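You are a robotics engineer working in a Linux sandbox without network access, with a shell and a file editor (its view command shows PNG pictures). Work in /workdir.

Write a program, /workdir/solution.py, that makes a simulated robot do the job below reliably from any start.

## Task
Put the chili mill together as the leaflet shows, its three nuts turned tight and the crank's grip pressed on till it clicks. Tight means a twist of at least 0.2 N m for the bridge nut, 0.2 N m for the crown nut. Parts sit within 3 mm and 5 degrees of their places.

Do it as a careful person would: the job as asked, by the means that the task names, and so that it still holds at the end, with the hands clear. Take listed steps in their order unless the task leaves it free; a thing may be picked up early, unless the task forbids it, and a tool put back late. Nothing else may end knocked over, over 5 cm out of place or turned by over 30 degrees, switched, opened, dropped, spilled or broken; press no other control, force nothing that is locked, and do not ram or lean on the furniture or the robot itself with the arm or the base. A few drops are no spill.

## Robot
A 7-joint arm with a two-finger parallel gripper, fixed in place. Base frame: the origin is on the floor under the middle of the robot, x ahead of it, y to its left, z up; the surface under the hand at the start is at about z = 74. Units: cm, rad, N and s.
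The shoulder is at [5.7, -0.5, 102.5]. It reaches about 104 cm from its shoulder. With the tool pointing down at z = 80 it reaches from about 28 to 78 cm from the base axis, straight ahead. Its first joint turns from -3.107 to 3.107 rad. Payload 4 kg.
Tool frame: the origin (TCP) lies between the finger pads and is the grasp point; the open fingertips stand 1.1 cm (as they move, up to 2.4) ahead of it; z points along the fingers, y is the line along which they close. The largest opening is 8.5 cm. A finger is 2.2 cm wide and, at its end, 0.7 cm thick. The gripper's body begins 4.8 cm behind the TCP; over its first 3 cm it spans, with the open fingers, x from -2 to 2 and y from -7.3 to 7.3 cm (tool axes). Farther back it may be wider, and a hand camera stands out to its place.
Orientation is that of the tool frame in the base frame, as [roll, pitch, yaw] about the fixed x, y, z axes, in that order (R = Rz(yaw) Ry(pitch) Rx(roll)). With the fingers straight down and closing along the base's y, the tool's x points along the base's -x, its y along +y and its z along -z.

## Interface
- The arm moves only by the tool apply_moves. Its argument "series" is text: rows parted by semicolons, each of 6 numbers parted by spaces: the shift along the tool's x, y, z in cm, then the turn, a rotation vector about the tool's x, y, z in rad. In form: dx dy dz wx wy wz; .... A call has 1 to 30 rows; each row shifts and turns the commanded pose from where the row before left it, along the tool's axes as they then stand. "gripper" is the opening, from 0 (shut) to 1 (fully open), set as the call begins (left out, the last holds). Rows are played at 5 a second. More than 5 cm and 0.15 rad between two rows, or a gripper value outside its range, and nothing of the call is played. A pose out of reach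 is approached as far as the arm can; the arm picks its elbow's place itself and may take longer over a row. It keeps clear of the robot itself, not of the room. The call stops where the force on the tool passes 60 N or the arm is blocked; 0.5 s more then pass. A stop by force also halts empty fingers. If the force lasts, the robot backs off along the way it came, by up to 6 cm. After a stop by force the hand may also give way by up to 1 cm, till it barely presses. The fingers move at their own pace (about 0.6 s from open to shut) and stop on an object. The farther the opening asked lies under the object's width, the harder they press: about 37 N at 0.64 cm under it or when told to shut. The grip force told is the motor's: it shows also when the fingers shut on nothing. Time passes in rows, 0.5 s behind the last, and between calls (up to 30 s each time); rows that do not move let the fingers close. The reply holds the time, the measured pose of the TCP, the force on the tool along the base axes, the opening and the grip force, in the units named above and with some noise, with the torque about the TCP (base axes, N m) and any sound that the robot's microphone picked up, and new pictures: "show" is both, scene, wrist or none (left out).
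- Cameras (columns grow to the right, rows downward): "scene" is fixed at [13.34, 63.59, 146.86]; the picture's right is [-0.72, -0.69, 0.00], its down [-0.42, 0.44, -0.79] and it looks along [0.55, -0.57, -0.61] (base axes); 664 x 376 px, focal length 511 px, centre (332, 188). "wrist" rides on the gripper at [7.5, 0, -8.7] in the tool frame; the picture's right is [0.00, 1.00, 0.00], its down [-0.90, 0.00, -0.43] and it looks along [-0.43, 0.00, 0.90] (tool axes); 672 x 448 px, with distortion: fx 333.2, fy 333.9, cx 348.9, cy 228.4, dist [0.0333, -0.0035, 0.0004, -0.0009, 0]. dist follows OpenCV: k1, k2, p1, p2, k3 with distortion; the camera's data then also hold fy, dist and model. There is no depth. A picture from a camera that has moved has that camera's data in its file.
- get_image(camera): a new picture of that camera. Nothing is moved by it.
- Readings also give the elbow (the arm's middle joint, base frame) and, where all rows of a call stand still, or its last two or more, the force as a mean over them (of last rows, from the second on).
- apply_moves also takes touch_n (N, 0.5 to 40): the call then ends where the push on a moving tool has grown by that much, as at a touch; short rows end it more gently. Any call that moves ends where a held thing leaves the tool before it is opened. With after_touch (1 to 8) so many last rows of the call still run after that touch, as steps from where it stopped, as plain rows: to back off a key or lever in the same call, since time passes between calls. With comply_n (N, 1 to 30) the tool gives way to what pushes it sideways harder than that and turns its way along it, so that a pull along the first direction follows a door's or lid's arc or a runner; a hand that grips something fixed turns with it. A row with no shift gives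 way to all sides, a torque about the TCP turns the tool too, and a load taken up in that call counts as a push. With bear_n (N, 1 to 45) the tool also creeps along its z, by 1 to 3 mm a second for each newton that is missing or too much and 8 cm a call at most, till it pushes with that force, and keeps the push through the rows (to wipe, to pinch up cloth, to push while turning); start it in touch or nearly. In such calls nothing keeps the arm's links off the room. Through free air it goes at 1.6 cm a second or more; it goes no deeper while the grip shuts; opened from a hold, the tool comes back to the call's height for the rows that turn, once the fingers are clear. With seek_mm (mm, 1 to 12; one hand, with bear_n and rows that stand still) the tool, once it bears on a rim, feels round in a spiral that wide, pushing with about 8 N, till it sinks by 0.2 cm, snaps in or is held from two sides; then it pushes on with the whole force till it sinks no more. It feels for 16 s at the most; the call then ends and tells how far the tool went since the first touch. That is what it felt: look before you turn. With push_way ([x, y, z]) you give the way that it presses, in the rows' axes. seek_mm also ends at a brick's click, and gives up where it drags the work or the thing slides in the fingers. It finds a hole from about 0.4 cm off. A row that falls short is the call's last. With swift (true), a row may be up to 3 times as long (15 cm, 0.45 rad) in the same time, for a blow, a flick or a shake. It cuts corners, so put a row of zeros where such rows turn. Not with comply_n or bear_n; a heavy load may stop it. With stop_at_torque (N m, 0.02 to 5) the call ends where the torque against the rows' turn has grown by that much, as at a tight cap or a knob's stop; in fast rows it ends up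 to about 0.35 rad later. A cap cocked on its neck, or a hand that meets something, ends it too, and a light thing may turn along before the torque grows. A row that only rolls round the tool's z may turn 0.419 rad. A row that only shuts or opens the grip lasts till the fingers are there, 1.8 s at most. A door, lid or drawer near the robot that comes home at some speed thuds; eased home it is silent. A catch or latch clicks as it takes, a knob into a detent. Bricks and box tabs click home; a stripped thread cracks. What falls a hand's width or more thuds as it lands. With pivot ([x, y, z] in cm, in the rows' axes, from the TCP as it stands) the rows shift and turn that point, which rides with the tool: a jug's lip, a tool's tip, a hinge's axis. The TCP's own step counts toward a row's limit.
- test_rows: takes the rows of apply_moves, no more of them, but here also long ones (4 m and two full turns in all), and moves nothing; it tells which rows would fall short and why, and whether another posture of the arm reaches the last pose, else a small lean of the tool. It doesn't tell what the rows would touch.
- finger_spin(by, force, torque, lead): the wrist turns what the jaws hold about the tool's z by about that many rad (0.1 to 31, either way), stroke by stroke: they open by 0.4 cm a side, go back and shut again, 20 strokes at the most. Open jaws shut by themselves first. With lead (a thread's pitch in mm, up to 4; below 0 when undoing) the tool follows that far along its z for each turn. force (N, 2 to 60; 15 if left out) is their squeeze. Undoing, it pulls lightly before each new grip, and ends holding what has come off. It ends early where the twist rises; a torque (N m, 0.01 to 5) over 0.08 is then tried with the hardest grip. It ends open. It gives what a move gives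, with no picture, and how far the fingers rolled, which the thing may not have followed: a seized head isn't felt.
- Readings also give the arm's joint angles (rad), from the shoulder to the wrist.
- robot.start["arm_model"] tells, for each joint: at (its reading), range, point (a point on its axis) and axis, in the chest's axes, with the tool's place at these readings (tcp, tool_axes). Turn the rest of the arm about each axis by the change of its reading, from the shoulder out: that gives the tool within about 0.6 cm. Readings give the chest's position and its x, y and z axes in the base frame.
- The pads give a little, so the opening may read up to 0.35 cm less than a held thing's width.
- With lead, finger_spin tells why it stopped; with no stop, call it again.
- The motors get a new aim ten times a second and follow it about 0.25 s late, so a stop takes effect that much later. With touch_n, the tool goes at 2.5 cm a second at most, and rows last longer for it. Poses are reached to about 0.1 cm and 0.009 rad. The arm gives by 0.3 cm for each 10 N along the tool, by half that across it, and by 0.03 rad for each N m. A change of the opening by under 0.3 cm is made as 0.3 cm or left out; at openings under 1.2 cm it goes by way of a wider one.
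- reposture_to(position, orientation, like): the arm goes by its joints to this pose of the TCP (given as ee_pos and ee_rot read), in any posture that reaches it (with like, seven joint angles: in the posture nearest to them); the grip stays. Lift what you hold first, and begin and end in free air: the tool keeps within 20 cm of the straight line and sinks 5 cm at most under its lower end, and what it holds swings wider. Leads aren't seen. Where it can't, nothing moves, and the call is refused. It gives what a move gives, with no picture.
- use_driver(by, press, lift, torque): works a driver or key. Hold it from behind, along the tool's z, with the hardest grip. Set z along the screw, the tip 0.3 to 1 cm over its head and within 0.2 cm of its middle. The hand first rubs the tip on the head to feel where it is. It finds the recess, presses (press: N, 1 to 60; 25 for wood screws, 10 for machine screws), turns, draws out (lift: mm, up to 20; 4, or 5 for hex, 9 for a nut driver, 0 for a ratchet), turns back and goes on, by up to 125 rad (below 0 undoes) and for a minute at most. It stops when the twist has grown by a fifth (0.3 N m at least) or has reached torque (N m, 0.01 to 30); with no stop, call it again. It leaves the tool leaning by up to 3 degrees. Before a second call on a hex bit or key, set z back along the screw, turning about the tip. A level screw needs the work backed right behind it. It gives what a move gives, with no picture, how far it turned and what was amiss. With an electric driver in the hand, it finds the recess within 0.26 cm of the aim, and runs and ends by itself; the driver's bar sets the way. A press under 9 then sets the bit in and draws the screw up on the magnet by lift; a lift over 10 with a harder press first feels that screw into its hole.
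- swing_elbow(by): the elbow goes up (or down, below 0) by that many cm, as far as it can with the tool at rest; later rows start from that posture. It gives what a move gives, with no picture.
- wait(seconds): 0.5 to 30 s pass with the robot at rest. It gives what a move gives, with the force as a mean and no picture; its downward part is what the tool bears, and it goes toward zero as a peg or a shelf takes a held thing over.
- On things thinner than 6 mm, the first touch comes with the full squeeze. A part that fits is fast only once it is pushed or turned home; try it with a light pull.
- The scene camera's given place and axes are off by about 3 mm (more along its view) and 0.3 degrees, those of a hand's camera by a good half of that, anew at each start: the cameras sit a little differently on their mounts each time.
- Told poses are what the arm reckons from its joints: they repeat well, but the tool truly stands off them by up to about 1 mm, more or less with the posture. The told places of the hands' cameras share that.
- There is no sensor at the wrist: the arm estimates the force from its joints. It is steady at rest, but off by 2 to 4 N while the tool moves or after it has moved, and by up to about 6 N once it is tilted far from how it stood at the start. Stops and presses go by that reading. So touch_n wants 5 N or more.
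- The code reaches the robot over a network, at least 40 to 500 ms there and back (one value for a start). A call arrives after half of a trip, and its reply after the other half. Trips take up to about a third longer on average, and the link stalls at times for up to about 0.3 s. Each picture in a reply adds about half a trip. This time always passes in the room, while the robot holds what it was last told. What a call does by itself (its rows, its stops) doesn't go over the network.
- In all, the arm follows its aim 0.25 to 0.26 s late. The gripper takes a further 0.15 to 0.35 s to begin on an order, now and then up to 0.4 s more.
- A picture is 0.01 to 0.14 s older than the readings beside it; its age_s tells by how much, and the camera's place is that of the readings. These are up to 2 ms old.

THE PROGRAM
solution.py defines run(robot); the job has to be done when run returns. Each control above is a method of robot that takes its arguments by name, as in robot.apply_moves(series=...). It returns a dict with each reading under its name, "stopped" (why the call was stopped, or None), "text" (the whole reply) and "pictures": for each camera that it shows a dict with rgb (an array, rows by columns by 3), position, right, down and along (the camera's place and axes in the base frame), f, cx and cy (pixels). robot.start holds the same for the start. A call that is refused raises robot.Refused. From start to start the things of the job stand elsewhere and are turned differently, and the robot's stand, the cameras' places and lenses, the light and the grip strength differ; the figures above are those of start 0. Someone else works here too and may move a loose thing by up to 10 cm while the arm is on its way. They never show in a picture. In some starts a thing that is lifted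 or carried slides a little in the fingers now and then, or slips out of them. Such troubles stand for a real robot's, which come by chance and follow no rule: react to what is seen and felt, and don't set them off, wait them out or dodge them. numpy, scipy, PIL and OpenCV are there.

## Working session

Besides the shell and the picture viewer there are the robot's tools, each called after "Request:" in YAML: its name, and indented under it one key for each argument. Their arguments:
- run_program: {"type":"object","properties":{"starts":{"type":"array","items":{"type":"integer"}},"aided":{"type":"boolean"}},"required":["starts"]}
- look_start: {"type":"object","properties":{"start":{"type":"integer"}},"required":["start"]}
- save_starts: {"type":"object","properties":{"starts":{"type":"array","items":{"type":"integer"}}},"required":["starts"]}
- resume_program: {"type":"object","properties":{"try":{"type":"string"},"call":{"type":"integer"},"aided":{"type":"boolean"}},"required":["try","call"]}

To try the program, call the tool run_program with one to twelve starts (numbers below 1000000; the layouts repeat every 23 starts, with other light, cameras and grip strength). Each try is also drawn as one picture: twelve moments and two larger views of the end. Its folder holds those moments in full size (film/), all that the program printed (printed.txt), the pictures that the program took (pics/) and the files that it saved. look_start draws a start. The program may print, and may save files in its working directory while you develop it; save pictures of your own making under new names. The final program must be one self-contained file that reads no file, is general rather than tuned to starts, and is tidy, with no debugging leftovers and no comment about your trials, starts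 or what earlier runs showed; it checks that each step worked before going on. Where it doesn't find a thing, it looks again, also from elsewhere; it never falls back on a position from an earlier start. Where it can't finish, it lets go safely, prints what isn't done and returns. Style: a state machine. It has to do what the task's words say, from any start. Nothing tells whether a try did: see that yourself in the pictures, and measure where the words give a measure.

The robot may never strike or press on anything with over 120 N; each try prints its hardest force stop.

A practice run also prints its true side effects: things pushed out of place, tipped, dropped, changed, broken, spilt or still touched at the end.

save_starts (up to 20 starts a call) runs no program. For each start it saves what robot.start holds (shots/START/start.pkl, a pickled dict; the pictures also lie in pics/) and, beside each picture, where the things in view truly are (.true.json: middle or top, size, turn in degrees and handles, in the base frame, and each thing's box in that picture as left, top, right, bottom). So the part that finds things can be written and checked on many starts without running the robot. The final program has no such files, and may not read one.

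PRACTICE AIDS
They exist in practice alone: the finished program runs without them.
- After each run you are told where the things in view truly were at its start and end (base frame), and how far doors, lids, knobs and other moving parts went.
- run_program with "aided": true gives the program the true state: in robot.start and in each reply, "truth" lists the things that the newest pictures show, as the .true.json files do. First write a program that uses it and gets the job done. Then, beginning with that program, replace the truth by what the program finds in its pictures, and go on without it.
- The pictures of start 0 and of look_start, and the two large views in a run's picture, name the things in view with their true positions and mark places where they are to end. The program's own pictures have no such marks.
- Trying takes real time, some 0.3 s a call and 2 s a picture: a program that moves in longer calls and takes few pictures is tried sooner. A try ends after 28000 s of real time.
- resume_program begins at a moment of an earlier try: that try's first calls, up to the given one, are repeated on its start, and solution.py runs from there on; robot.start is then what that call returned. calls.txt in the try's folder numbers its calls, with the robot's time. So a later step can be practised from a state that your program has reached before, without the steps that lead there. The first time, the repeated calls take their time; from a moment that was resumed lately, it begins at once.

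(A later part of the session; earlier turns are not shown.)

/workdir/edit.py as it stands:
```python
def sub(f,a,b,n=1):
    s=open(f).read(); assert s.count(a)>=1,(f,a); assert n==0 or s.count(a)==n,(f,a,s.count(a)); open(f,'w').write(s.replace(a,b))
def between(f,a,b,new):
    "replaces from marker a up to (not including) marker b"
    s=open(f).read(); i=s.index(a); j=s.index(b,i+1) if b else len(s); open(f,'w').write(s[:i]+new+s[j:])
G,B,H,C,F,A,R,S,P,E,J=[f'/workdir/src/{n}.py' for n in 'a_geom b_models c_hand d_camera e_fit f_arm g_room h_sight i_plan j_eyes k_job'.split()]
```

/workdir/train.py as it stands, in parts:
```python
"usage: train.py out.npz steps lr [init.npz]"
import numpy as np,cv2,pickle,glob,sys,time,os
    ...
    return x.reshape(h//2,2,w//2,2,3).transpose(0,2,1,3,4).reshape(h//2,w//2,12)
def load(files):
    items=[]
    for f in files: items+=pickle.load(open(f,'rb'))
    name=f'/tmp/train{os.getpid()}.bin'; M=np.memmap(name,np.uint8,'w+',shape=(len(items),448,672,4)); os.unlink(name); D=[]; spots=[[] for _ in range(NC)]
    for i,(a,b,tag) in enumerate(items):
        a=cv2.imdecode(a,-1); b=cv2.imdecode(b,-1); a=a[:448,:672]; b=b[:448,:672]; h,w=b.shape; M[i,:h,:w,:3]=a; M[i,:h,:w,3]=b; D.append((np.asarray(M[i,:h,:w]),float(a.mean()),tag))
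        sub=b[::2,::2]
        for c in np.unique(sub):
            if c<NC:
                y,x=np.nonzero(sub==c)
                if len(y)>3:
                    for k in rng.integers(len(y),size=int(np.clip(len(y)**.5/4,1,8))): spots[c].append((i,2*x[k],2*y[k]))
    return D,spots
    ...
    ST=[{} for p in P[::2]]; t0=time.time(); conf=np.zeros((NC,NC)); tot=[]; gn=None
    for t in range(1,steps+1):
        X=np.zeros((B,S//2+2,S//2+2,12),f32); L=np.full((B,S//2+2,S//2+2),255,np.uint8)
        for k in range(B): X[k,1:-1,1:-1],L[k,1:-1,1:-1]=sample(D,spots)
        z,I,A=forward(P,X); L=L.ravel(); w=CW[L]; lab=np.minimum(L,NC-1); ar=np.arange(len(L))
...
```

View /workdir/v/s1.png

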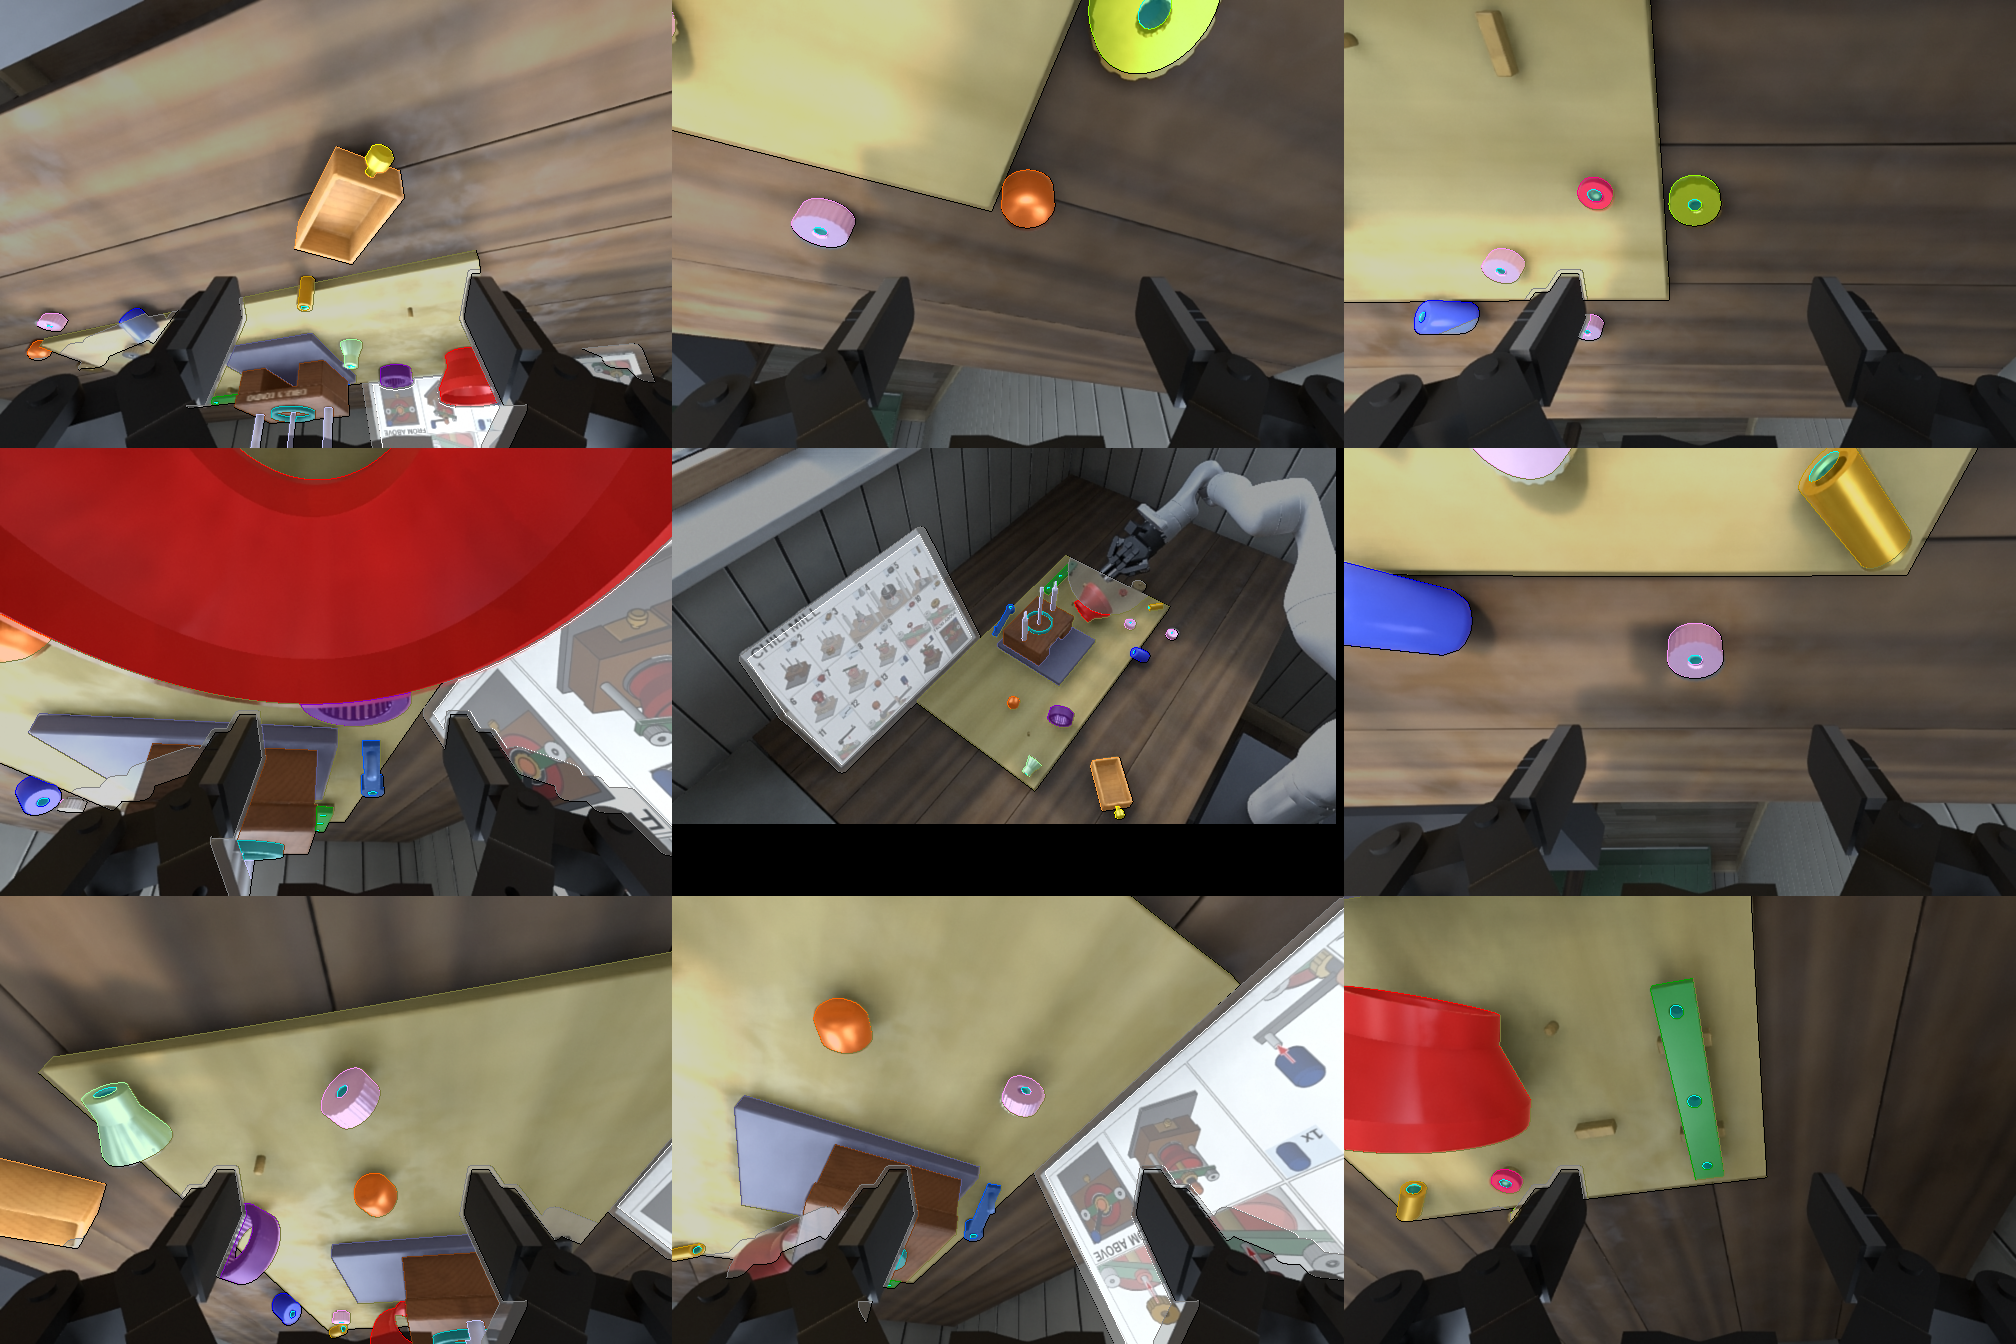

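View /workdir/v/s.png

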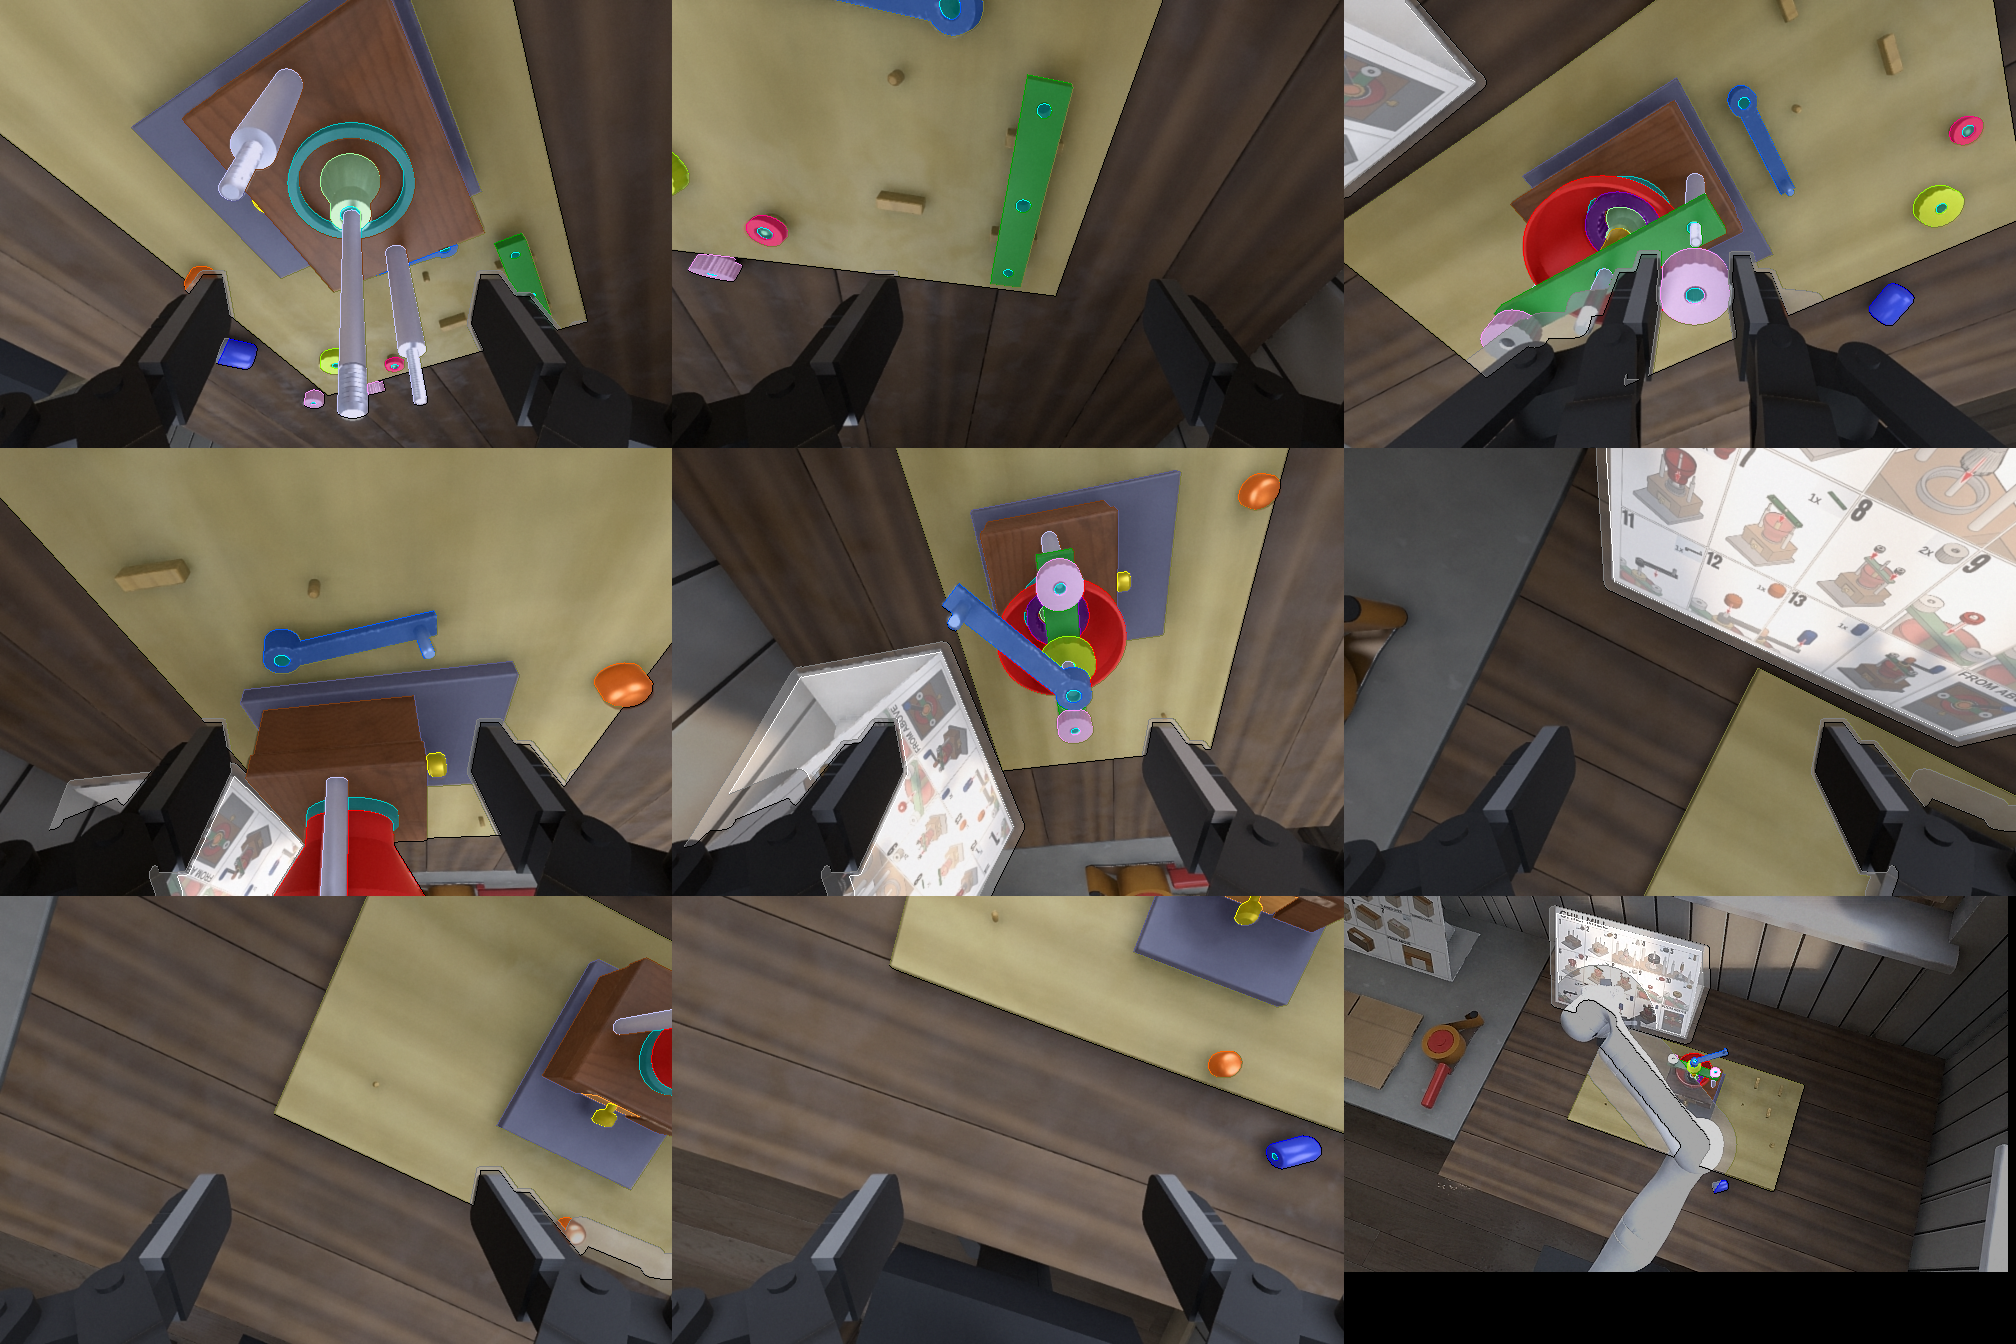

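```bash
cd /workdir; export OPENBLAS_NUM_THREADS=1
python - <<'E'
from edit import *
f='train.py'
s=open(f).read()
s=s.replace("""def load(files):
    items=[]
    for f in files: items+=pickle.load(open(f,'rb'))
""","""def load(files,share=0.3):
    items=[]
    for f in files: items+=[x for x in pickle.load(open(f,'rb')) if rng.random()<share*(1.4 if '017_' in f else 1)]
""")
s=s.replace("""    for t in range(1,steps+1):
        X=""","""    for t in range(1,steps+1):
        if t%2500==0 and t<steps-500: del D,spots; D,spots=load(sorted(glob.glob('train/*.pkl')))
        X=""")
open(f,'w').write(s)
E
(python labels2.py 0 2 'runs/01[567]_*' > l0.log 2>&1 & python labels2.py 1 2 'runs/01[567]_*' > l1.log 2>&1 ; wait); cat l0.log l1.log
```

```text
Still running in the background as job /tmp/bash_jobs.1000/5b242e90344c (pid 7449).
```

```bash
cd /workdir; cat src/f_arm.py src/g_room.py
```

```text
# ---------------------------------------------------------------- the arm

class Trouble(Exception):
    """A step did not go as planned; the job goes on from a fresh look."""


class Arm:
    """Moves the tool through poses given in the base frame and keeps the latest readings."""

    def __init__(self, robot):
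        self.robot = robot
        model, chest = robot.start['arm_model'], np.array(robot.start['chest position'], float)
        joints = np.array(model['point'], float)
        self.shoulder = chest + np.r_[joints[0, :2], joints[1, 2]]
        self.upper, self.fore = norm(joints[3] - joints[1]), norm(joints[5] - joints[3])
        self.wrist = norm(model['tcp'] - joints[5])
        self.correction = Pose()
        self.reply, self.pose, self.opening = None, None, None
        self._take(robot.start)

    def _take(self, reply):
        self.reply = reply
        self.pose = Pose(reply['ee_pos'], Rotation.from_euler('xyz', reply['ee_rot']).as_matrix())
        self.opening = float(reply['width'])
        return reply

    def call(self, control, **arguments):
        try:
            return self._take(getattr(self.robot, control)(**arguments))
        except self.robot.Refused as refusal:
            raise Trouble(f'{control} was refused: {refusal}') from refusal

    def bearing(self, point):
        return float(np.arctan2(point[1] - self.shoulder[1], point[0] - self.shoulder[0]))

    def lean_and_yaw(self, pose):
        """Splits an orientation into a lean off the plumb line and a yaw counted from the arm's own bearing."""
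        lean = swing(-UP, pose.axis)
        x = lean.T @ pose.R[:, 0]
        return turn_vector(lean), wrap(np.arctan2(x[1], x[0]) - self.bearing(pose.t))

    def strain(self, pose):
        """How awkward a pose is with the elbow up: 0 is easy, infinite is out of reach."""
        span = pose.t - self.wrist * pose.axis - self.shoulder
        length = norm(span)
        if not 26.0 < length < self.upper + self.fore - 0.35 or math.hypot(span[0], span[1]) < 12:
            return np.inf
        side = unit(cross(UP, span))
        spread = math.acos((self.upper ** 2 + length ** 2 - self.fore ** 2) / (2 * self.upper * length))
        forearm = unit(span - self.upper * turn(-spread * side) @ unit(span))
        if angle_between(forearm, pose.axis) > 1.98 or angle_between(span, UP) - spread < 0.12:
            return np.inf
        inward = pose.axis @ cross(side, forearm)
        skew = math.atan2(abs(pose.axis @ side), abs(inward) + 0.05)
        twist = angle_between(swing(forearm, pose.axis) @ side, -pose.R[:, 1])
        return (max(0, twist + 0.6 * skew - 2.0) * 2 + 0.3 * skew + max(0, length - 70) * 0.2
                + max(0, 29 - length) * 0.3 + max(0, 0.15 - inward) * (0.5 + skew))

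    def between(self, start, goal, step=4.5, turn_step=0.13):
        """Poses from start (left out) to goal, turning the wrist the way its range allows."""
        (lean_a, yaw_a), (lean_b, yaw_b) = self.lean_and_yaw(start), self.lean_and_yaw(goal)
        last_joint = self.reply['joint angles'][6]
        if abs(yaw_a) > 2.6 and abs(last_joint) > 1.6 and yaw_a * last_joint < 0:
            yaw_a += np.sign(last_joint) * 2 * np.pi
        if abs(wrap(yaw_b - yaw_a)) < 0.5:
            yaw_b = yaw_a + wrap(yaw_b - yaw_a)
        yaw_a, yaw_b = yaw_a + self.bearing(start.t), yaw_b + self.bearing(goal.t)
        turning = norm(lean_b - lean_a) + abs(yaw_b - yaw_a)
        count = int(max(1, np.ceil(norm(goal.t - start.t) / step), np.ceil(turning / turn_step)))
        return [Pose(start.t + s * (goal.t - start.t),
                     turn(lean_a + s * (lean_b - lean_a)) @ about_z(yaw_a + s * (yaw_b - yaw_a)) @ HAND_DOWN)
                for s in np.arange(1, count + 1) / count]

    def play(self, rows, **options):
        series = '; '.join(' '.join(f'{value:.5f}' for value in row) for row in rows)
        return self.call('apply_moves', series=series, **options)

    def follow(self, path, step=4.5, rest=0, opening=None, **options):
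        """Goes through the poses. Returns False if the arm was stopped or fell short."""
        poses, last = [self.pose], self.pose
        for goal in path:
            poses += self.between(last, goal, step)
            last = goal
        rows = [np.r_[a.local(b.t), turn_vector(a.R.T @ b.R)] for a, b in zip(poses, poses[1:])]
        rows += [np.zeros(6)] * rest
        if opening is not None:
            options['gripper'] = float(np.clip(opening / FULL_OPENING, 0, 1))
        for first in range(0, len(rows), 30):
            reply = self.play(rows[first:first + 30], **options)
            if reply['stopped'] or 'out of reach' in reply['text']:
                return False
        return True

    def go(self, *path, **options):
        if not self.follow(path, **options):
            raise Trouble(f"the arm did not get there: {self.reply['stopped'] or 'out of reach'}")

    def settle(self, pose):
        """Takes out what the arm's friction has left between the tool and the pose."""
        for _ in range(2):
            if norm(pose.t - self.pose.t) > 0.05:
                self.go(pose, rest=1)

    def bear(self, way, force, rows, **options):
        """Pushes along the way with that force, through the rows."""
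        return self.play(rows, bear_n=force, push_way=(way @ self.pose.R).tolist(), **options)

    def set_opening(self, opening):
        self.play([np.zeros(6)] * 3, gripper=float(np.clip(opening / FULL_OPENING, 0, 1)))

    def look(self):
        picture = self.robot.get_image(camera='wrist')['pictures']['wrist']
        view = View(picture, self.opening, self.correction)
        self.pose = view.tool
        return view

    def look_from_above(self):
        return View(self.robot.get_image(camera='scene')['pictures']['scene'])

    def is_twisted(self):
        """Whether the shoulder or the wrist has flipped over, so that joints may come to their ends."""
        q = self.reply['joint angles']
        return q[1] < -0.1 or abs(q[2]) > 1.8 or abs(q[4]) > 1.9 or q[5] < 0 and self.pose.axis[2] < -0.95

    def straighten(self, pose):
        """Goes to a pose with the tool about plumb, the elbow up and the wrist unwound."""
        yaw = self.lean_and_yaw(pose)[1]
        self.call('reposture_to', position=pose.t.tolist(),
                  orientation=Rotation.from_matrix(pose.R).as_euler('xyz').tolist(),
                  like=[self.bearing(pose.t), 0.3, 0.0, 1.4, 0.0, 1.4, float(yaw)])


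# ---------------------------------------------------------------- the room and ways through it

TALLEST = 7.5


class Room:
    """What is known to stand where, and the ways of the hand between those things."""

    def __init__(self, arm):
        self.arm = arm
        self.table = 74.0
        self.bodies = {}
        self.mounted = []

    @property
    def loose(self):
        return [name for name in PARTS if name not in self.mounted]

    def others(self, *names):
        return [body for name, body in self.bodies.items() if name not in names]

    def seat_of(self, name):
        return SEATS[name].at(self.bodies['crank' if name == 'grip' else 'case'].pose)

    def at_seat(self, name):
        """Whether the part is on its way into its seat, or in it."""
        seat, body = self.seat_of(name), self.bodies[name]
        off = seat.poses[0](body.shape.middle) - body.middle
        upright = abs(body.pose.axis[2]) if kind_of(name) in EITHER_WAY_UP else body.pose.axis[2]
        return upright > 0.98 and norm(cross(off, seat.way)) < 0.6 and -0.6 < off @ seat.way < min(seat.entry, 2.5)

    def place(self, name, pose):
        self.bodies[name] = Body(SHAPES[kind_of(name)], Pose(pose.t, Rotation.from_matrix(pose.R).as_matrix()))

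    def place_mill(self, pose):
        """Enters a new pose for the case; the parts on it go along."""
        change = pose @ self.bodies['case'].pose.inverse()
        for name in ['case'] + self.mounted:
            self.place(name, change @ self.bodies[name].pose)

    def floor_at(self, points):
        """The height of the board or the table under points."""
        board = self.bodies['board'].pose
        return self.table + BOARD_THICKNESS * (np.abs(board.local(points)[..., :2]) < BOARD.half[:2]).all(-1)

    def over_case(self, point):
        return 'case' in self.bodies and norm((point - self.bodies['case'].middle) * LEVEL) < 10

    def gap(self, points, pose, skip=(), cap=3.0):
        """The least distance from the points, carried by the pose, to the table and to all bodies but those skipped."""
        heights = points @ pose.R[2] + pose.t[2]
        least = min(cap, heights.min() - self.table)
        low, high = points.min(0), points.max(0)
        for body in self.others(*skip):
            middle = pose.local(body.middle)
            if least > 0 and norm(middle - np.clip(middle, low, high)) < body.shape.reach + least:
                under = np.flatnonzero(heights < body.highest + least)
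                least = body.shape.least_distance((body.pose.inverse() @ pose)(points[under]), least)
        return float(least)

    def hand_gap(self, pose, opening, skip=(), load=None, cap=3.0):
        """The gap round the hand and its load; the bulkier parts of the hand count as somewhat larger."""
        pads, rest = hand_points(round(opening, 1))
        least = self.gap(pads, pose, skip, cap)
        if load is not None:
            least = self.gap(load.shape.surface(), pose @ load.pose, skip, least)
        return least if least < 0 else self.gap(rest, pose, skip, least + 0.3) - 0.3

    def within_reach(self, pose):
        """The pose, drawn in or out along the arm until the arm can take it."""
        outward = unit((pose.t - self.arm.shoulder) * LEVEL)
        sign = -1 if norm(pose.t - self.arm.wrist * pose.axis - self.arm.shoulder) > 45 else 1
        for shift in np.arange(0, 30, 1.5):
            moved = pose.shifted(sign * shift * outward)
            if np.isfinite(self.arm.strain(moved)) and np.isfinite(self.arm.strain(moved.shifted(-sign * outward))):
                return moved if shift else pose
        return pose

    def is_free(self, start, path, opening, load, margin):
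        """Whether the way keeps its margin; near its two ends it only has to keep the gap that they have."""
        ends = [(end, self.hand_gap(end, opening, (), load)) for end in (start, path[-1])]
        poses = [p for a, b in zip([start] + path, path) for p in self.arm.between(a, b, 1.5, 0.12)]
        if not all(np.isfinite(self.arm.strain(p)) for p in poses[2:]):
            return False
        for pose in poses[len(poses) // 2::3] + poses:
            wanted = min([margin] + [gap - 0.12 + 0.12 * norm(pose.t - end.t) for end, gap in ends])
            if self.hand_gap(pose, opening, (), load, margin + 0.1) < wanted:
                return False
        return True

    def route(self, start, goal, opening, load=None, margin=1.8):
        """A free way from start to goal: straight if it can be, else over the things between. None if none."""
        if self.is_free(start, [goal], opening, load, margin):
            return [goal]
        lowest = min(start.t[2], goal.t[2])
        heights = [h for h in self.table + np.array([9, 14, 20, 26, 31, 37]) if h > lowest]
        for height, back, inward in sorted(itertools.product(heights, (0, 5), (0, 12, 24)),
                                           key=lambda c: c[0] + 2 * c[1] + 0.7 * c[2]):
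            ends = []
            for end in (start, goal):
                drawn = end.shifted(-back * end.axis)
                rise = max(0.0, height - drawn.t[2])
                ends.append([drawn] * (back > 0) + [self.within_reach(drawn.shifted(UP * rise * s))
                                                    for s in (0.5, 1) if rise > 0 or s == 1])
            middle = []
            if inward:
                leg = self.arm.between(ends[0][-1], ends[1][-1])
                half = leg[len(leg) // 2]
                middle = [self.within_reach(half.shifted(-inward * unit((half.t - self.arm.shoulder) * LEVEL)))]
            path = ends[0] + middle + ends[1][::-1] + [goal]
            if self.is_free(start, path, opening, load, margin):
                return path
        return None

    def way_out(self, pose, opening, load):
        """The pose and short steps on from it, each of them the way that gains the most room."""
        ways = [unit(way) for way in itertools.product((-1, 0, 1), (-1, 0, 1), (0, 1)) if any(way)]
        path = [pose]
        while len(path) < 12:
            steps = [path[-1].shifted(1.2 * way) for way in ways]
            steps = [step for step in steps if np.isfinite(self.arm.strain(step.shifted(0.5 * UP)))] or [path[-1]]
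            path.append(max(steps, key=lambda step: self.hand_gap(step, opening, (), load) + 0.1 * step.t[2]
                            + 0.05 * norm(step.t - pose.t) - 0.3 * self.arm.strain(step)))
        return path

    def perch(self, bearing):
        return Pose(self.arm.shoulder * LEVEL + about_z(bearing)[:, 0] * 42 + UP * (self.table + 36),
                    about_z(bearing) @ HAND_DOWN)

    def unwind(self):
        """Takes a twisted arm high over the table and brings it back into its usual posture there."""
        arm = self.arm
        for _ in range(10 * arm.is_twisted()):
            tool, last_joint = arm.pose, arm.reply['joint angles'][6]
            if tool.t[2] > self.table + 32:
                return arm.straighten(self.perch(arm.bearing(tool.t)))
            roll = np.clip(last_joint - np.clip(last_joint, -2.3, 2.3), -0.4, 0.4)
            goal = self.within_reach(Pose(tool.t + 7 * UP, tool.R @ about_z(roll)))
            arm.follow(self.route(tool, goal, arm.opening, None, 0.9) or self.way_out(tool, arm.opening, None)[1:4])

    def drive(self, path, opening, load=None):
        """Follows a path. Where it ends low, it ends slowly and by feel, since a thing may have been put there."""
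        poses = [p for a, b in zip([self.arm.pose] + path, path) for p in self.arm.between(a, b)]
        points = np.concatenate([*hand_points(round(opening, 1))] + ([load.pose(load.shape.corners)] if load else []))
        high = [k for k, pose in enumerate(poses) if pose(points)[:, 2].min() > self.table + TALLEST]
        swift = high[-1] + 1 if high else 0
        if swift:
            self.arm.go(*poses[:swift], rest=int(swift == len(poses)), opening=None if load else opening)
        if swift < len(poses):
            self.arm.go(*poses[swift:], rest=1, opening=None if load else opening, touch_n=18)

    def travel(self, goal, opening, load=None):
        """Moves the hand to the goal by a free way. An empty hand takes the opening on its way."""
        if load is None:
            self.unwind()
        start, widest = self.arm.pose, max(opening, self.arm.opening)
        for margin in (1.8, 0.9):
            path = self.route(start, goal, widest, load, margin)
            if path:
                return self.drive(path, opening, load)
        out, back = self.way_out(start, widest, load), self.way_out(goal, widest, load)
        for steps in (2, 5, 11):
            path = self.route(out[steps], back[steps], widest, load, 0.9)
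            if path:
                return self.drive(out[1:steps + 1] + path + back[steps - 1::-1], opening, load)
        raise Trouble('there is no free way for the hand')

    def carry(self, goal, opening, load):
        """Takes a held part to the goal, if it can be so, low over the table till it is beside its place."""
        start = self.arm.pose
        away, climb = (start.t - goal.t) * LEVEL, goal.t[2] - start.t[2]
        beside = goal.shifted(unit(away) * min(norm(away), 14))
        for rise in (1.5, 5.0):
            path = [start.shifted(rise * UP), beside.shifted((rise - climb) * UP), beside, goal]
            if climb > rise + 3 and self.is_free(start, path, opening, load, 1.8):
                return self.drive(path, opening, load)
        self.travel(goal, opening, load)

    def back_off(self, distance=4.0):
        """Draws the empty hand away from what it is at, the way that leaves the most room."""
        tool = self.arm.pose
        ways = [-tool.axis, UP, unit(UP - tool.axis), unit(UP + unit((self.arm.shoulder - tool.t) * LEVEL))]

        def room_along(way):
            poses = [tool.shifted(way * distance * share) for share in (0.15, 0.4, 0.7, 1)]
            gaps = [self.hand_gap(pose, self.arm.opening, cap=1.0) for pose in poses]
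            return min(gaps) + 0.05 * sum(gaps) - 2 * (not np.isfinite(self.arm.strain(poses[-1])))

        self.arm.follow([tool.shifted(distance * max(ways, key=room_along))], step=1.0, rest=1)
```

```bash
cd /workdir; cat src/k_job.py
```

```text
# ---------------------------------------------------------------- the job

SQUEEZE = 0.8
TOUCH = 6.0
STILL = [np.zeros(6)]
THREAD_PITCH = 1.25
SNUG, TIGHT = 0.07, 0.3
MOST_TROUBLES = 15


class Job:
    """The state machine: each state is a method that does one step, checks it and returns the next state."""

    def __init__(self, robot):
        self.arm = Arm(robot)
        self.room = Room(self.arm)
        self.eyes, self.planner = Eyes(self.room), Planner(self.room)
        self.tries, self.fast = collections.Counter(), set()
        self.name = self.pick = self.seat = self.put = self.load = self.share = self.origin = None
        self.mounting = False

    def run(self):
        state = self.survey
        while state:
            try:
                state = state()
            except Trouble as trouble:
                print(f'{state.__name__}: {trouble}')
                if state in (self.give_up, self.finish):
                    return
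                state = self.recover if self.may_try('job', MOST_TROUBLES) else self.give_up

    def may_try(self, what, times):
        self.tries[what] += 1
        return self.tries[what] <= times

    # ---- finding out what to do

    def survey(self):
        self.eyes.survey([name for name in ('leaflet', 'case') if name not in self.room.bodies] + self.room.loose)
        if 'case' not in self.room.bodies:
            raise Trouble('the case is not in sight')
        return self.locate_case

    def locate_case(self):
        self.eyes.locate_mill()
        return self.choose

    def choose(self):
        room = self.room
        if not room.loose:
            return self.finish
        if not room.mounted and not self.planner.reaches_nuts(room.bodies['case'].pose):
            return self.plan_case_move
        name = self.name = room.loose[0]
        may_be_in = room.at_seat(name) if name in room.bodies else self.tries['take', name]
        if may_be_in and self.may_try(('found in', name), 2):
            room.place(name, room.bodies[name].pose if name in room.bodies else room.seat_of(name).poses[0])
            return self.verify
        if name not in room.bodies:
            raise Trouble(f'the {name} is not in sight')
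        return self.plan_mounting

    def begin(self, name, plan, mounting=False):
        """Takes up a plan for moving a thing, if there is one."""
        if plan:
            self.name, (self.pick, self.seat), self.mounting = name, plan, mounting
        return bool(plan)

    def begin_clearing(self, names):
        """Takes up a plan for moving one of these things out of the way."""
        for name in names[:3]:
            self.eyes.inspect(name)
            if self.may_try(('shift', name), 4) and self.begin(name, self.planner.shifting(name)):
                return True
        return False

    def plan_mounting(self):
        name, planner = self.name, self.planner
        self.eyes.notice_changes(self.arm.look_from_above())
        self.eyes.inspect(name)
        if (self.begin(name, planner.mounting(name), mounting=True)
                or self.begin_clearing(planner.in_the_way(name, planner.mounting))
                or self.may_try(('shift', name), 5) and self.begin(name, planner.shifting(name))
                or self.begin_clearing(planner.in_the_way(name, planner.shifting))):
            return self.take
        raise Trouble(f'there is no way to mount the {name}')

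    def plan_case_move(self):
        """Brings a case that stands out of reach nearer, after clearing its new place."""
        pose, there = self.planner.nearer_place()
        if there:
            self.room.place('moved case', pose)
            try:
                found = self.begin_clearing(there)
            finally:
                del self.room.bodies['moved case']
        else:
            found = self.begin('case', self.planner.transfer('case', [Seat([pose])], lambda g: 0.8 < abs(g.pitch) < 1.3))
        if not found:
            raise Trouble('the case cannot be brought in reach')
        return self.take

    # ---- moving a part

    @property
    def width(self):
        return self.pick.grasp.hold.width

    def holds_it(self):
        return -0.35 < self.arm.opening - self.width < 0.4

    def check_hold(self):
        if not self.holds_it():
            raise Trouble(f'the {self.name} is not between the fingers')

    def tool_before(self, distance):
        """The tool's pose with the held part that far before its seat."""
        return self.put.pose.shifted(-self.seat.way * distance) @ self.load.pose.inverse()

    def left_to_go(self):
        return float((self.put.pose.t - (self.arm.pose @ self.load.pose).t) @ self.seat.way)

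    def take(self):
        name, pick = self.name, self.pick
        self.room.travel(pick.tool.shifted(-BACK_OFF * pick.tool.axis), pick.opening)
        body, self.origin = self.room.bodies[name], self.eyes.confirm(name)
        if self.origin is None:
            if not self.may_try(('confirm', name), 6):
                raise Trouble(f'the {name} is not where it was measured')
            return self.locate_case if name == 'case' else self.choose
        tool = self.origin @ body.pose.inverse() @ pick.tool
        self.arm.go(tool.shifted(-2.5 * tool.axis), tool, step=0.5, touch_n=10)
        self.arm.settle(tool)
        self.arm.set_opening(self.width - SQUEEZE)
        self.check_hold()
        if name == 'case':
            return self.move_case
        self.tries['take', name] += 1
        del self.room.bodies[name]
        off = self.arm.pose.local(tool.t) * (1, 0, 1)
        self.load, self.share = self.eyes.in_hand(Body(body.shape, Pose(off) @ pick.grasp.pose.inverse()), self.arm.look())
        return self.lift

    def move_case(self):
        """Takes the case, held low by its spindle, just clear of the board to its new place."""
        start, goal = self.arm.pose, self.seat.poses[0] @ self.pick.grasp.pose
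        self.arm.follow([start.shifted(1.5 * UP), goal.shifted(1.5 * UP), goal], step=0.7, rest=1)
        self.room.place('case', self.arm.pose @ self.pick.grasp.pose.inverse())
        self.arm.set_opening(self.width + 2 * LET_GO)
        self.room.back_off()
        if not self.may_try('case move', 4):
            raise Trouble('the case does not come along')
        return self.locate_case

    def lift(self):
        """Raises the held part off the table, or off the rod that it is on."""
        part = Body(self.load.shape, self.arm.pose @ self.load.pose)
        case = self.room.bodies['case']
        if self.name != 'till' and self.room.over_case(part.middle) and part.lowest > case.lowest + 4:
            self.arm.go(self.arm.pose.shifted(max(1.0, case.highest + 1.5 - part.lowest) * UP), step=0.4, touch_n=9)
        else:
            self.arm.go(self.arm.pose.shifted(3 * UP), step=0.8)
        return self.carry

    def carry(self):
        puts = (self.planner.put(self.name, self.load.pose.inverse(), self.width, self.seat, margin=m) for m in (0.1, -0.05))
        self.put = next(filter(None, puts), None)
        if self.put is None:
            raise Trouble(f'the {self.name} cannot be put down as it is held')
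        self.room.carry(self.tool_before(self.put.start), self.width, self.load)
        return self.align

    def align(self):
        """Measures the held part and the mill in one picture."""
        view, before = self.arm.look(), self.load
        self.check_hold()
        self.load, self.share = self.eyes.in_hand(self.load, view, self.share)
        if self.mounting:
            if not self.eyes.mill_again(view, self.load):
                raise Trouble('the mill is not where it was')
            self.seat = self.room.seat_of(self.name)
            self.put.pose = min(self.seat.poses, key=lambda pose: norm(pose.step_from(self.put.pose)[3:]))
        elif self.eyes.notice_changes(view):
            raise Trouble('things have been moved')
        change = self.load.pose.step_from(before.pose)
        if (norm(change[:3]) > 0.4 or norm(change[3:]) > 0.05) and self.may_try(('slide', self.name), 4):
            return self.carry
        return self.insert

    def is_home(self):
        return self.left_to_go() < self.put.early + 0.35

    def feed(self):
        """Moves the part along its way in, slowly where it may meet something, till it is there or touches."""
        entry, end = self.seat.entry, self.put.early or -0.3
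        for goal, step in ((entry - 0.8, 0.1), (end + 0.8, 0.4), (end, 0.1)):
            if end <= goal < self.left_to_go() - 0.05:
                if not self.arm.follow([self.tool_before(goal)], step=step, touch_n=TOUCH):
                    break
        self.check_hold()
        return self.is_home()

    def feel_in(self):
        """Feels round for the hole. Returns whether the part went in."""
        reply = self.arm.bear(self.seat.way, 8, STILL * 10, seek_mm=4)
        self.check_hold()
        if 'sank' in reply['text']:
            return True
        self.arm.follow([self.tool_before(self.left_to_go() + 0.1)], step=0.2)
        return self.left_to_go() < self.seat.entry - (0.1 if self.name == 'crown' else 0.5)

    def insert(self):
        attempt = self.tries['insert', self.name] % 3
        if self.name == 'till':
            self.put.pose = self.put.pose.shifted(UP * (0, 0.12, -0.1)[attempt])
        start = self.tool_before(self.seat.entry + 0.6)
        self.arm.go(start, step=1.0, rest=1)
        self.arm.settle(start)
        home = self.feed()
        if not self.mounting or (home and not self.seat.threaded):
            return self.release
        if self.name != 'till' and self.feel_in():
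            if self.seat.threaded:
                return self.screw
            if self.is_home() or self.feed() or self.feel_in() and self.is_home() or attempt == 2:
                return self.release
        self.tries['insert', self.name] += 1
        self.arm.go(self.tool_before(self.put.start), step=0.4, rest=1, touch_n=12)
        if attempt == 2:
            raise Trouble(f'the {self.name} does not go in')
        return self.align

    def release(self):
        self.room.place(self.name, self.arm.pose @ self.load.pose if self.name == 'till' else self.put.pose)
        self.load = None
        self.arm.set_opening(self.width + LET_GO)
        self.room.back_off()
        if not self.mounting:
            return self.choose
        return {'till': self.push_till, 'grip': self.press_grip}.get(self.name, self.verify)

    # ---- making parts fast

    def nut_tool(self):
        """The easiest plumb pose of the tool round the nut in its seat."""
        hold = HOLDS[kind_of(self.name)][0]
        poses = [pose @ hold.frame @ Pose(UP * (0.7 - tip_reach(hold.width))) for pose in self.room.seat_of(self.name).poses]
        return min(poses, key=self.arm.strain), hold.width

    def spin(self, torque):
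        """Turns the nut between the fingers clockwise till it takes that torque, and draws the hand off."""
        for _ in range(5):
            text = self.arm.call('finger_spin', by=20, force=15, torque=torque, lead=THREAD_PITCH)['text']
            if 'rose to the torque' in text:
                return self.room.back_off()
            if 'hold nothing' in text:
                break
        raise Trouble(f'the {self.name} does not get tight')

    def screw(self):
        """Spins the nut, which the fingers have set on its thread, down."""
        tool, self.load = self.arm.pose, None
        self.room.place(self.name, self.put.pose)
        if angle_between(tool.axis, -self.put.pose.axis) > 0.035:
            self.arm.set_opening(self.width + LET_GO)
            self.arm.go(Pose(self.put.pose(UP * self.put.pose.local(tool.t)[2]), swing(tool.axis, -self.put.pose.axis) @ tool.R))
        self.spin(SNUG if self.name == 'crown' else TIGHT)
        if self.name == 'crown':
            return self.check_crank
        self.fast.add(self.name)
        return self.verify

    def tighten(self):
        """Takes hold of the nut on its thread and turns it tight."""
        tool, width = self.nut_tool()
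        tool = tool.shifted(UP * np.clip(self.room.bodies[self.name].lowest - self.room.seat_of(self.name).poses[0].t[2], 0, 0.6))
        self.room.travel(tool.shifted(BACK_OFF * UP), width + 2)
        self.arm.go(tool, step=0.5, touch_n=10)
        self.arm.settle(tool)
        self.spin(TIGHT)
        self.fast.add(self.name)
        return self.check_crank if self.name == 'crown' else self.verify

    def check_crank(self):
        """Looks whether the crank has kept the leaflet's angle while the crown nut was turned."""
        angle = self.eyes.crank_angle(self.eyes.vantage('crank', self.room.bodies['crank'], 19, []))
        least, most = (-2.5, 2.5) if 'crown' in self.fast else (-0.5, 2.0)
        if not least < np.degrees(angle) < most and self.may_try('square', 4):
            return self.square_crank
        return self.verify if 'crown' in self.fast else self.tighten

    def square_crank(self):
        """Turns the crank to the leaflet's angle by closing the fingers on its pin where that should stand."""
        home = self.room.seat_of('crank').poses[0] @ Pose(R=about_z(np.radians(0.8)))
        off = CRANK_THROW * abs(wrap(home.yaw - self.room.bodies['crank'].pose.yaw))
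        tool = home @ Pose((CRANK_THROW, 0, PIN_FOOT + 0.6 + tip_reach(0.6)), HAND_DOWN)
        leans = [Pose(tool.t, turn(lean * home.R[:, 1]) @ tool.R @ about_z(flip))
                 for lean in (0, 0.2, -0.2, 0.4, -0.4) for flip in (0, np.pi)]
        tool = min(leans, key=lambda pose: self.planner.effort(pose, pose.shifted(BACK_OFF * UP)))
        tool = tool.shifted((home((CRANK_THROW, 0, 0)) - tool(UP * (tip_reach(0.6) - 0.7))) * LEVEL)
        self.fast.discard('crown')
        self.room.travel(tool.shifted(BACK_OFF * UP), min(FULL_OPENING, 2.4 + 2 * off))
        self.arm.go(tool, step=0.5, touch_n=10)
        self.arm.settle(tool)
        self.arm.set_opening(0.3)
        self.arm.set_opening(2.0)
        self.room.place('crank', home)
        self.room.back_off()
        return self.check_crank

    def push_till(self):
        """Pushes the till the rest of its way by the knob."""
        seat = self.room.seat_of('till')
        out = float((seat.poses[0].t - self.room.bodies['till'].pose.t) @ seat.way)
        tool = self.planner.poke('till', seat.poses[0]((0, -6.63, 1.57)), seat.way, out + 0.8)
        start = tool.shifted(-seat.way * (out + 0.8))
        self.room.travel(start.shifted(4 * UP), 0.0)
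        self.arm.go(start, step=0.8, touch_n=10)
        if self.arm.follow([tool.shifted(-0.6 * seat.way)], step=0.4, touch_n=8):
            self.arm.follow([tool], step=0.1, touch_n=TOUCH)
        self.room.place('till', seat.poses[0].shifted(self.arm.pose.t - tool.t))
        self.arm.go(self.arm.pose.shifted(-seat.way), self.arm.pose.shifted(4 * UP - seat.way), step=1.0)
        return self.verify

    def press_grip(self):
        """Presses the grip down on its pin, harder and harder, till it clicks."""
        top = self.room.seat_of('grip').poses[0]((0, 0, 2 * SHAPES['grip'].half[2]))
        tool = self.planner.poke('grip', top, -UP, 3.0)
        self.room.travel(tool.shifted(3 * UP), 0.0)
        self.arm.follow([tool.shifted(-0.3 * UP)], step=0.15, touch_n=TOUCH)
        for force in (15, 25, 35, 45):
            if 'snap' not in self.arm.reply['text']:
                self.arm.bear(-UP, force, STILL * 8)
        if 'snap' in self.arm.reply['text'] or self.arm.pose.t[2] < tool.t[2] + 0.1:
            self.fast.add('grip')
        self.arm.go(self.arm.pose.shifted(4 * UP), step=1.0)
        return self.verify

    # ---- checking

    def verify(self):
        """Looks whether the part sits in its seat, and has it made fast if it is not yet."""
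        name, views, off = self.name, [], None
        fasten = {'till': self.push_till, 'grip': self.press_grip}.get(name, self.tighten if SEATS[name].threaded else None)
        while len(views) < 2 and (off is None or off > 0.28):
            body = self.room.bodies[name]
            views.append(self.eyes.vantage(name, body, 15 + 0.9 * body.shape.reach, views))
            self.eyes.mill_again(views[-1])
            off = self.eyes.off_seat(name, views[-1])
        if off is None:
            del self.room.bodies[name]
            self.fast.discard(name)
            raise Trouble(f'the {name} is not in its seat')
        if off <= 0.28 and (name in self.fast or name == 'till' or not fasten):
            self.room.mounted.append(name)
            return self.choose
        if fasten and self.may_try(('fasten', name), 3):
            return fasten
        raise Trouble(f'the {name} stands {off:.1f} cm out of its seat')

    def recover(self):
        """Gets the hand free, with what it holds set down, and looks at everything anew."""
        self.arm.play(STILL * 3)
        if self.load and self.holds_it() and self.may_try(('rescue', self.name), 3):
            return self.set_aside
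        self.empty_hand()
        self.room.back_off()
        return self.survey

    def empty_hand(self):
        """Lowers what the hand still holds till it rests on something, and opens."""
        if self.load and self.holds_it():
            self.arm.follow([self.arm.pose.shifted(-30 * UP)], step=0.3, touch_n=TOUCH)
            self.room.place(self.name, self.arm.pose @ self.load.pose)
        self.load = None
        self.arm.set_opening(self.arm.opening + 1.2)

    def set_aside(self):
        """Finds a place to set the held part down: a free spot, or where it was taken from."""
        self.mounting = False
        for view in (self.arm.look_from_above(), self.arm.look()):
            self.eyes.notice_changes(view)
        turns = [np.eye(3)] + [turn([0, side * np.pi / 2, 0]) for side in (1, -1) if kind_of(self.name) in ROUND]
        seats = [seat for rotation in turns for seat in self.planner.resting_places(self.name, rotation)]
        for seat in seats + [Seat([self.origin], early=0.3)]:
            if self.planner.put(self.name, self.load.pose.inverse(), self.width, seat):
                self.seat = seat
                return self.lift
        raise Trouble(f'there is no place to set the {self.name} down')

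    def give_up(self):
        print('not done:', ', '.join(self.room.loose))
        self.empty_hand()
        return self.finish

    def finish(self):
        self.room.back_off(6.0)
        if not self.room.loose:
            print('the mill is put together')


def run(robot):
    Job(robot).run()
```

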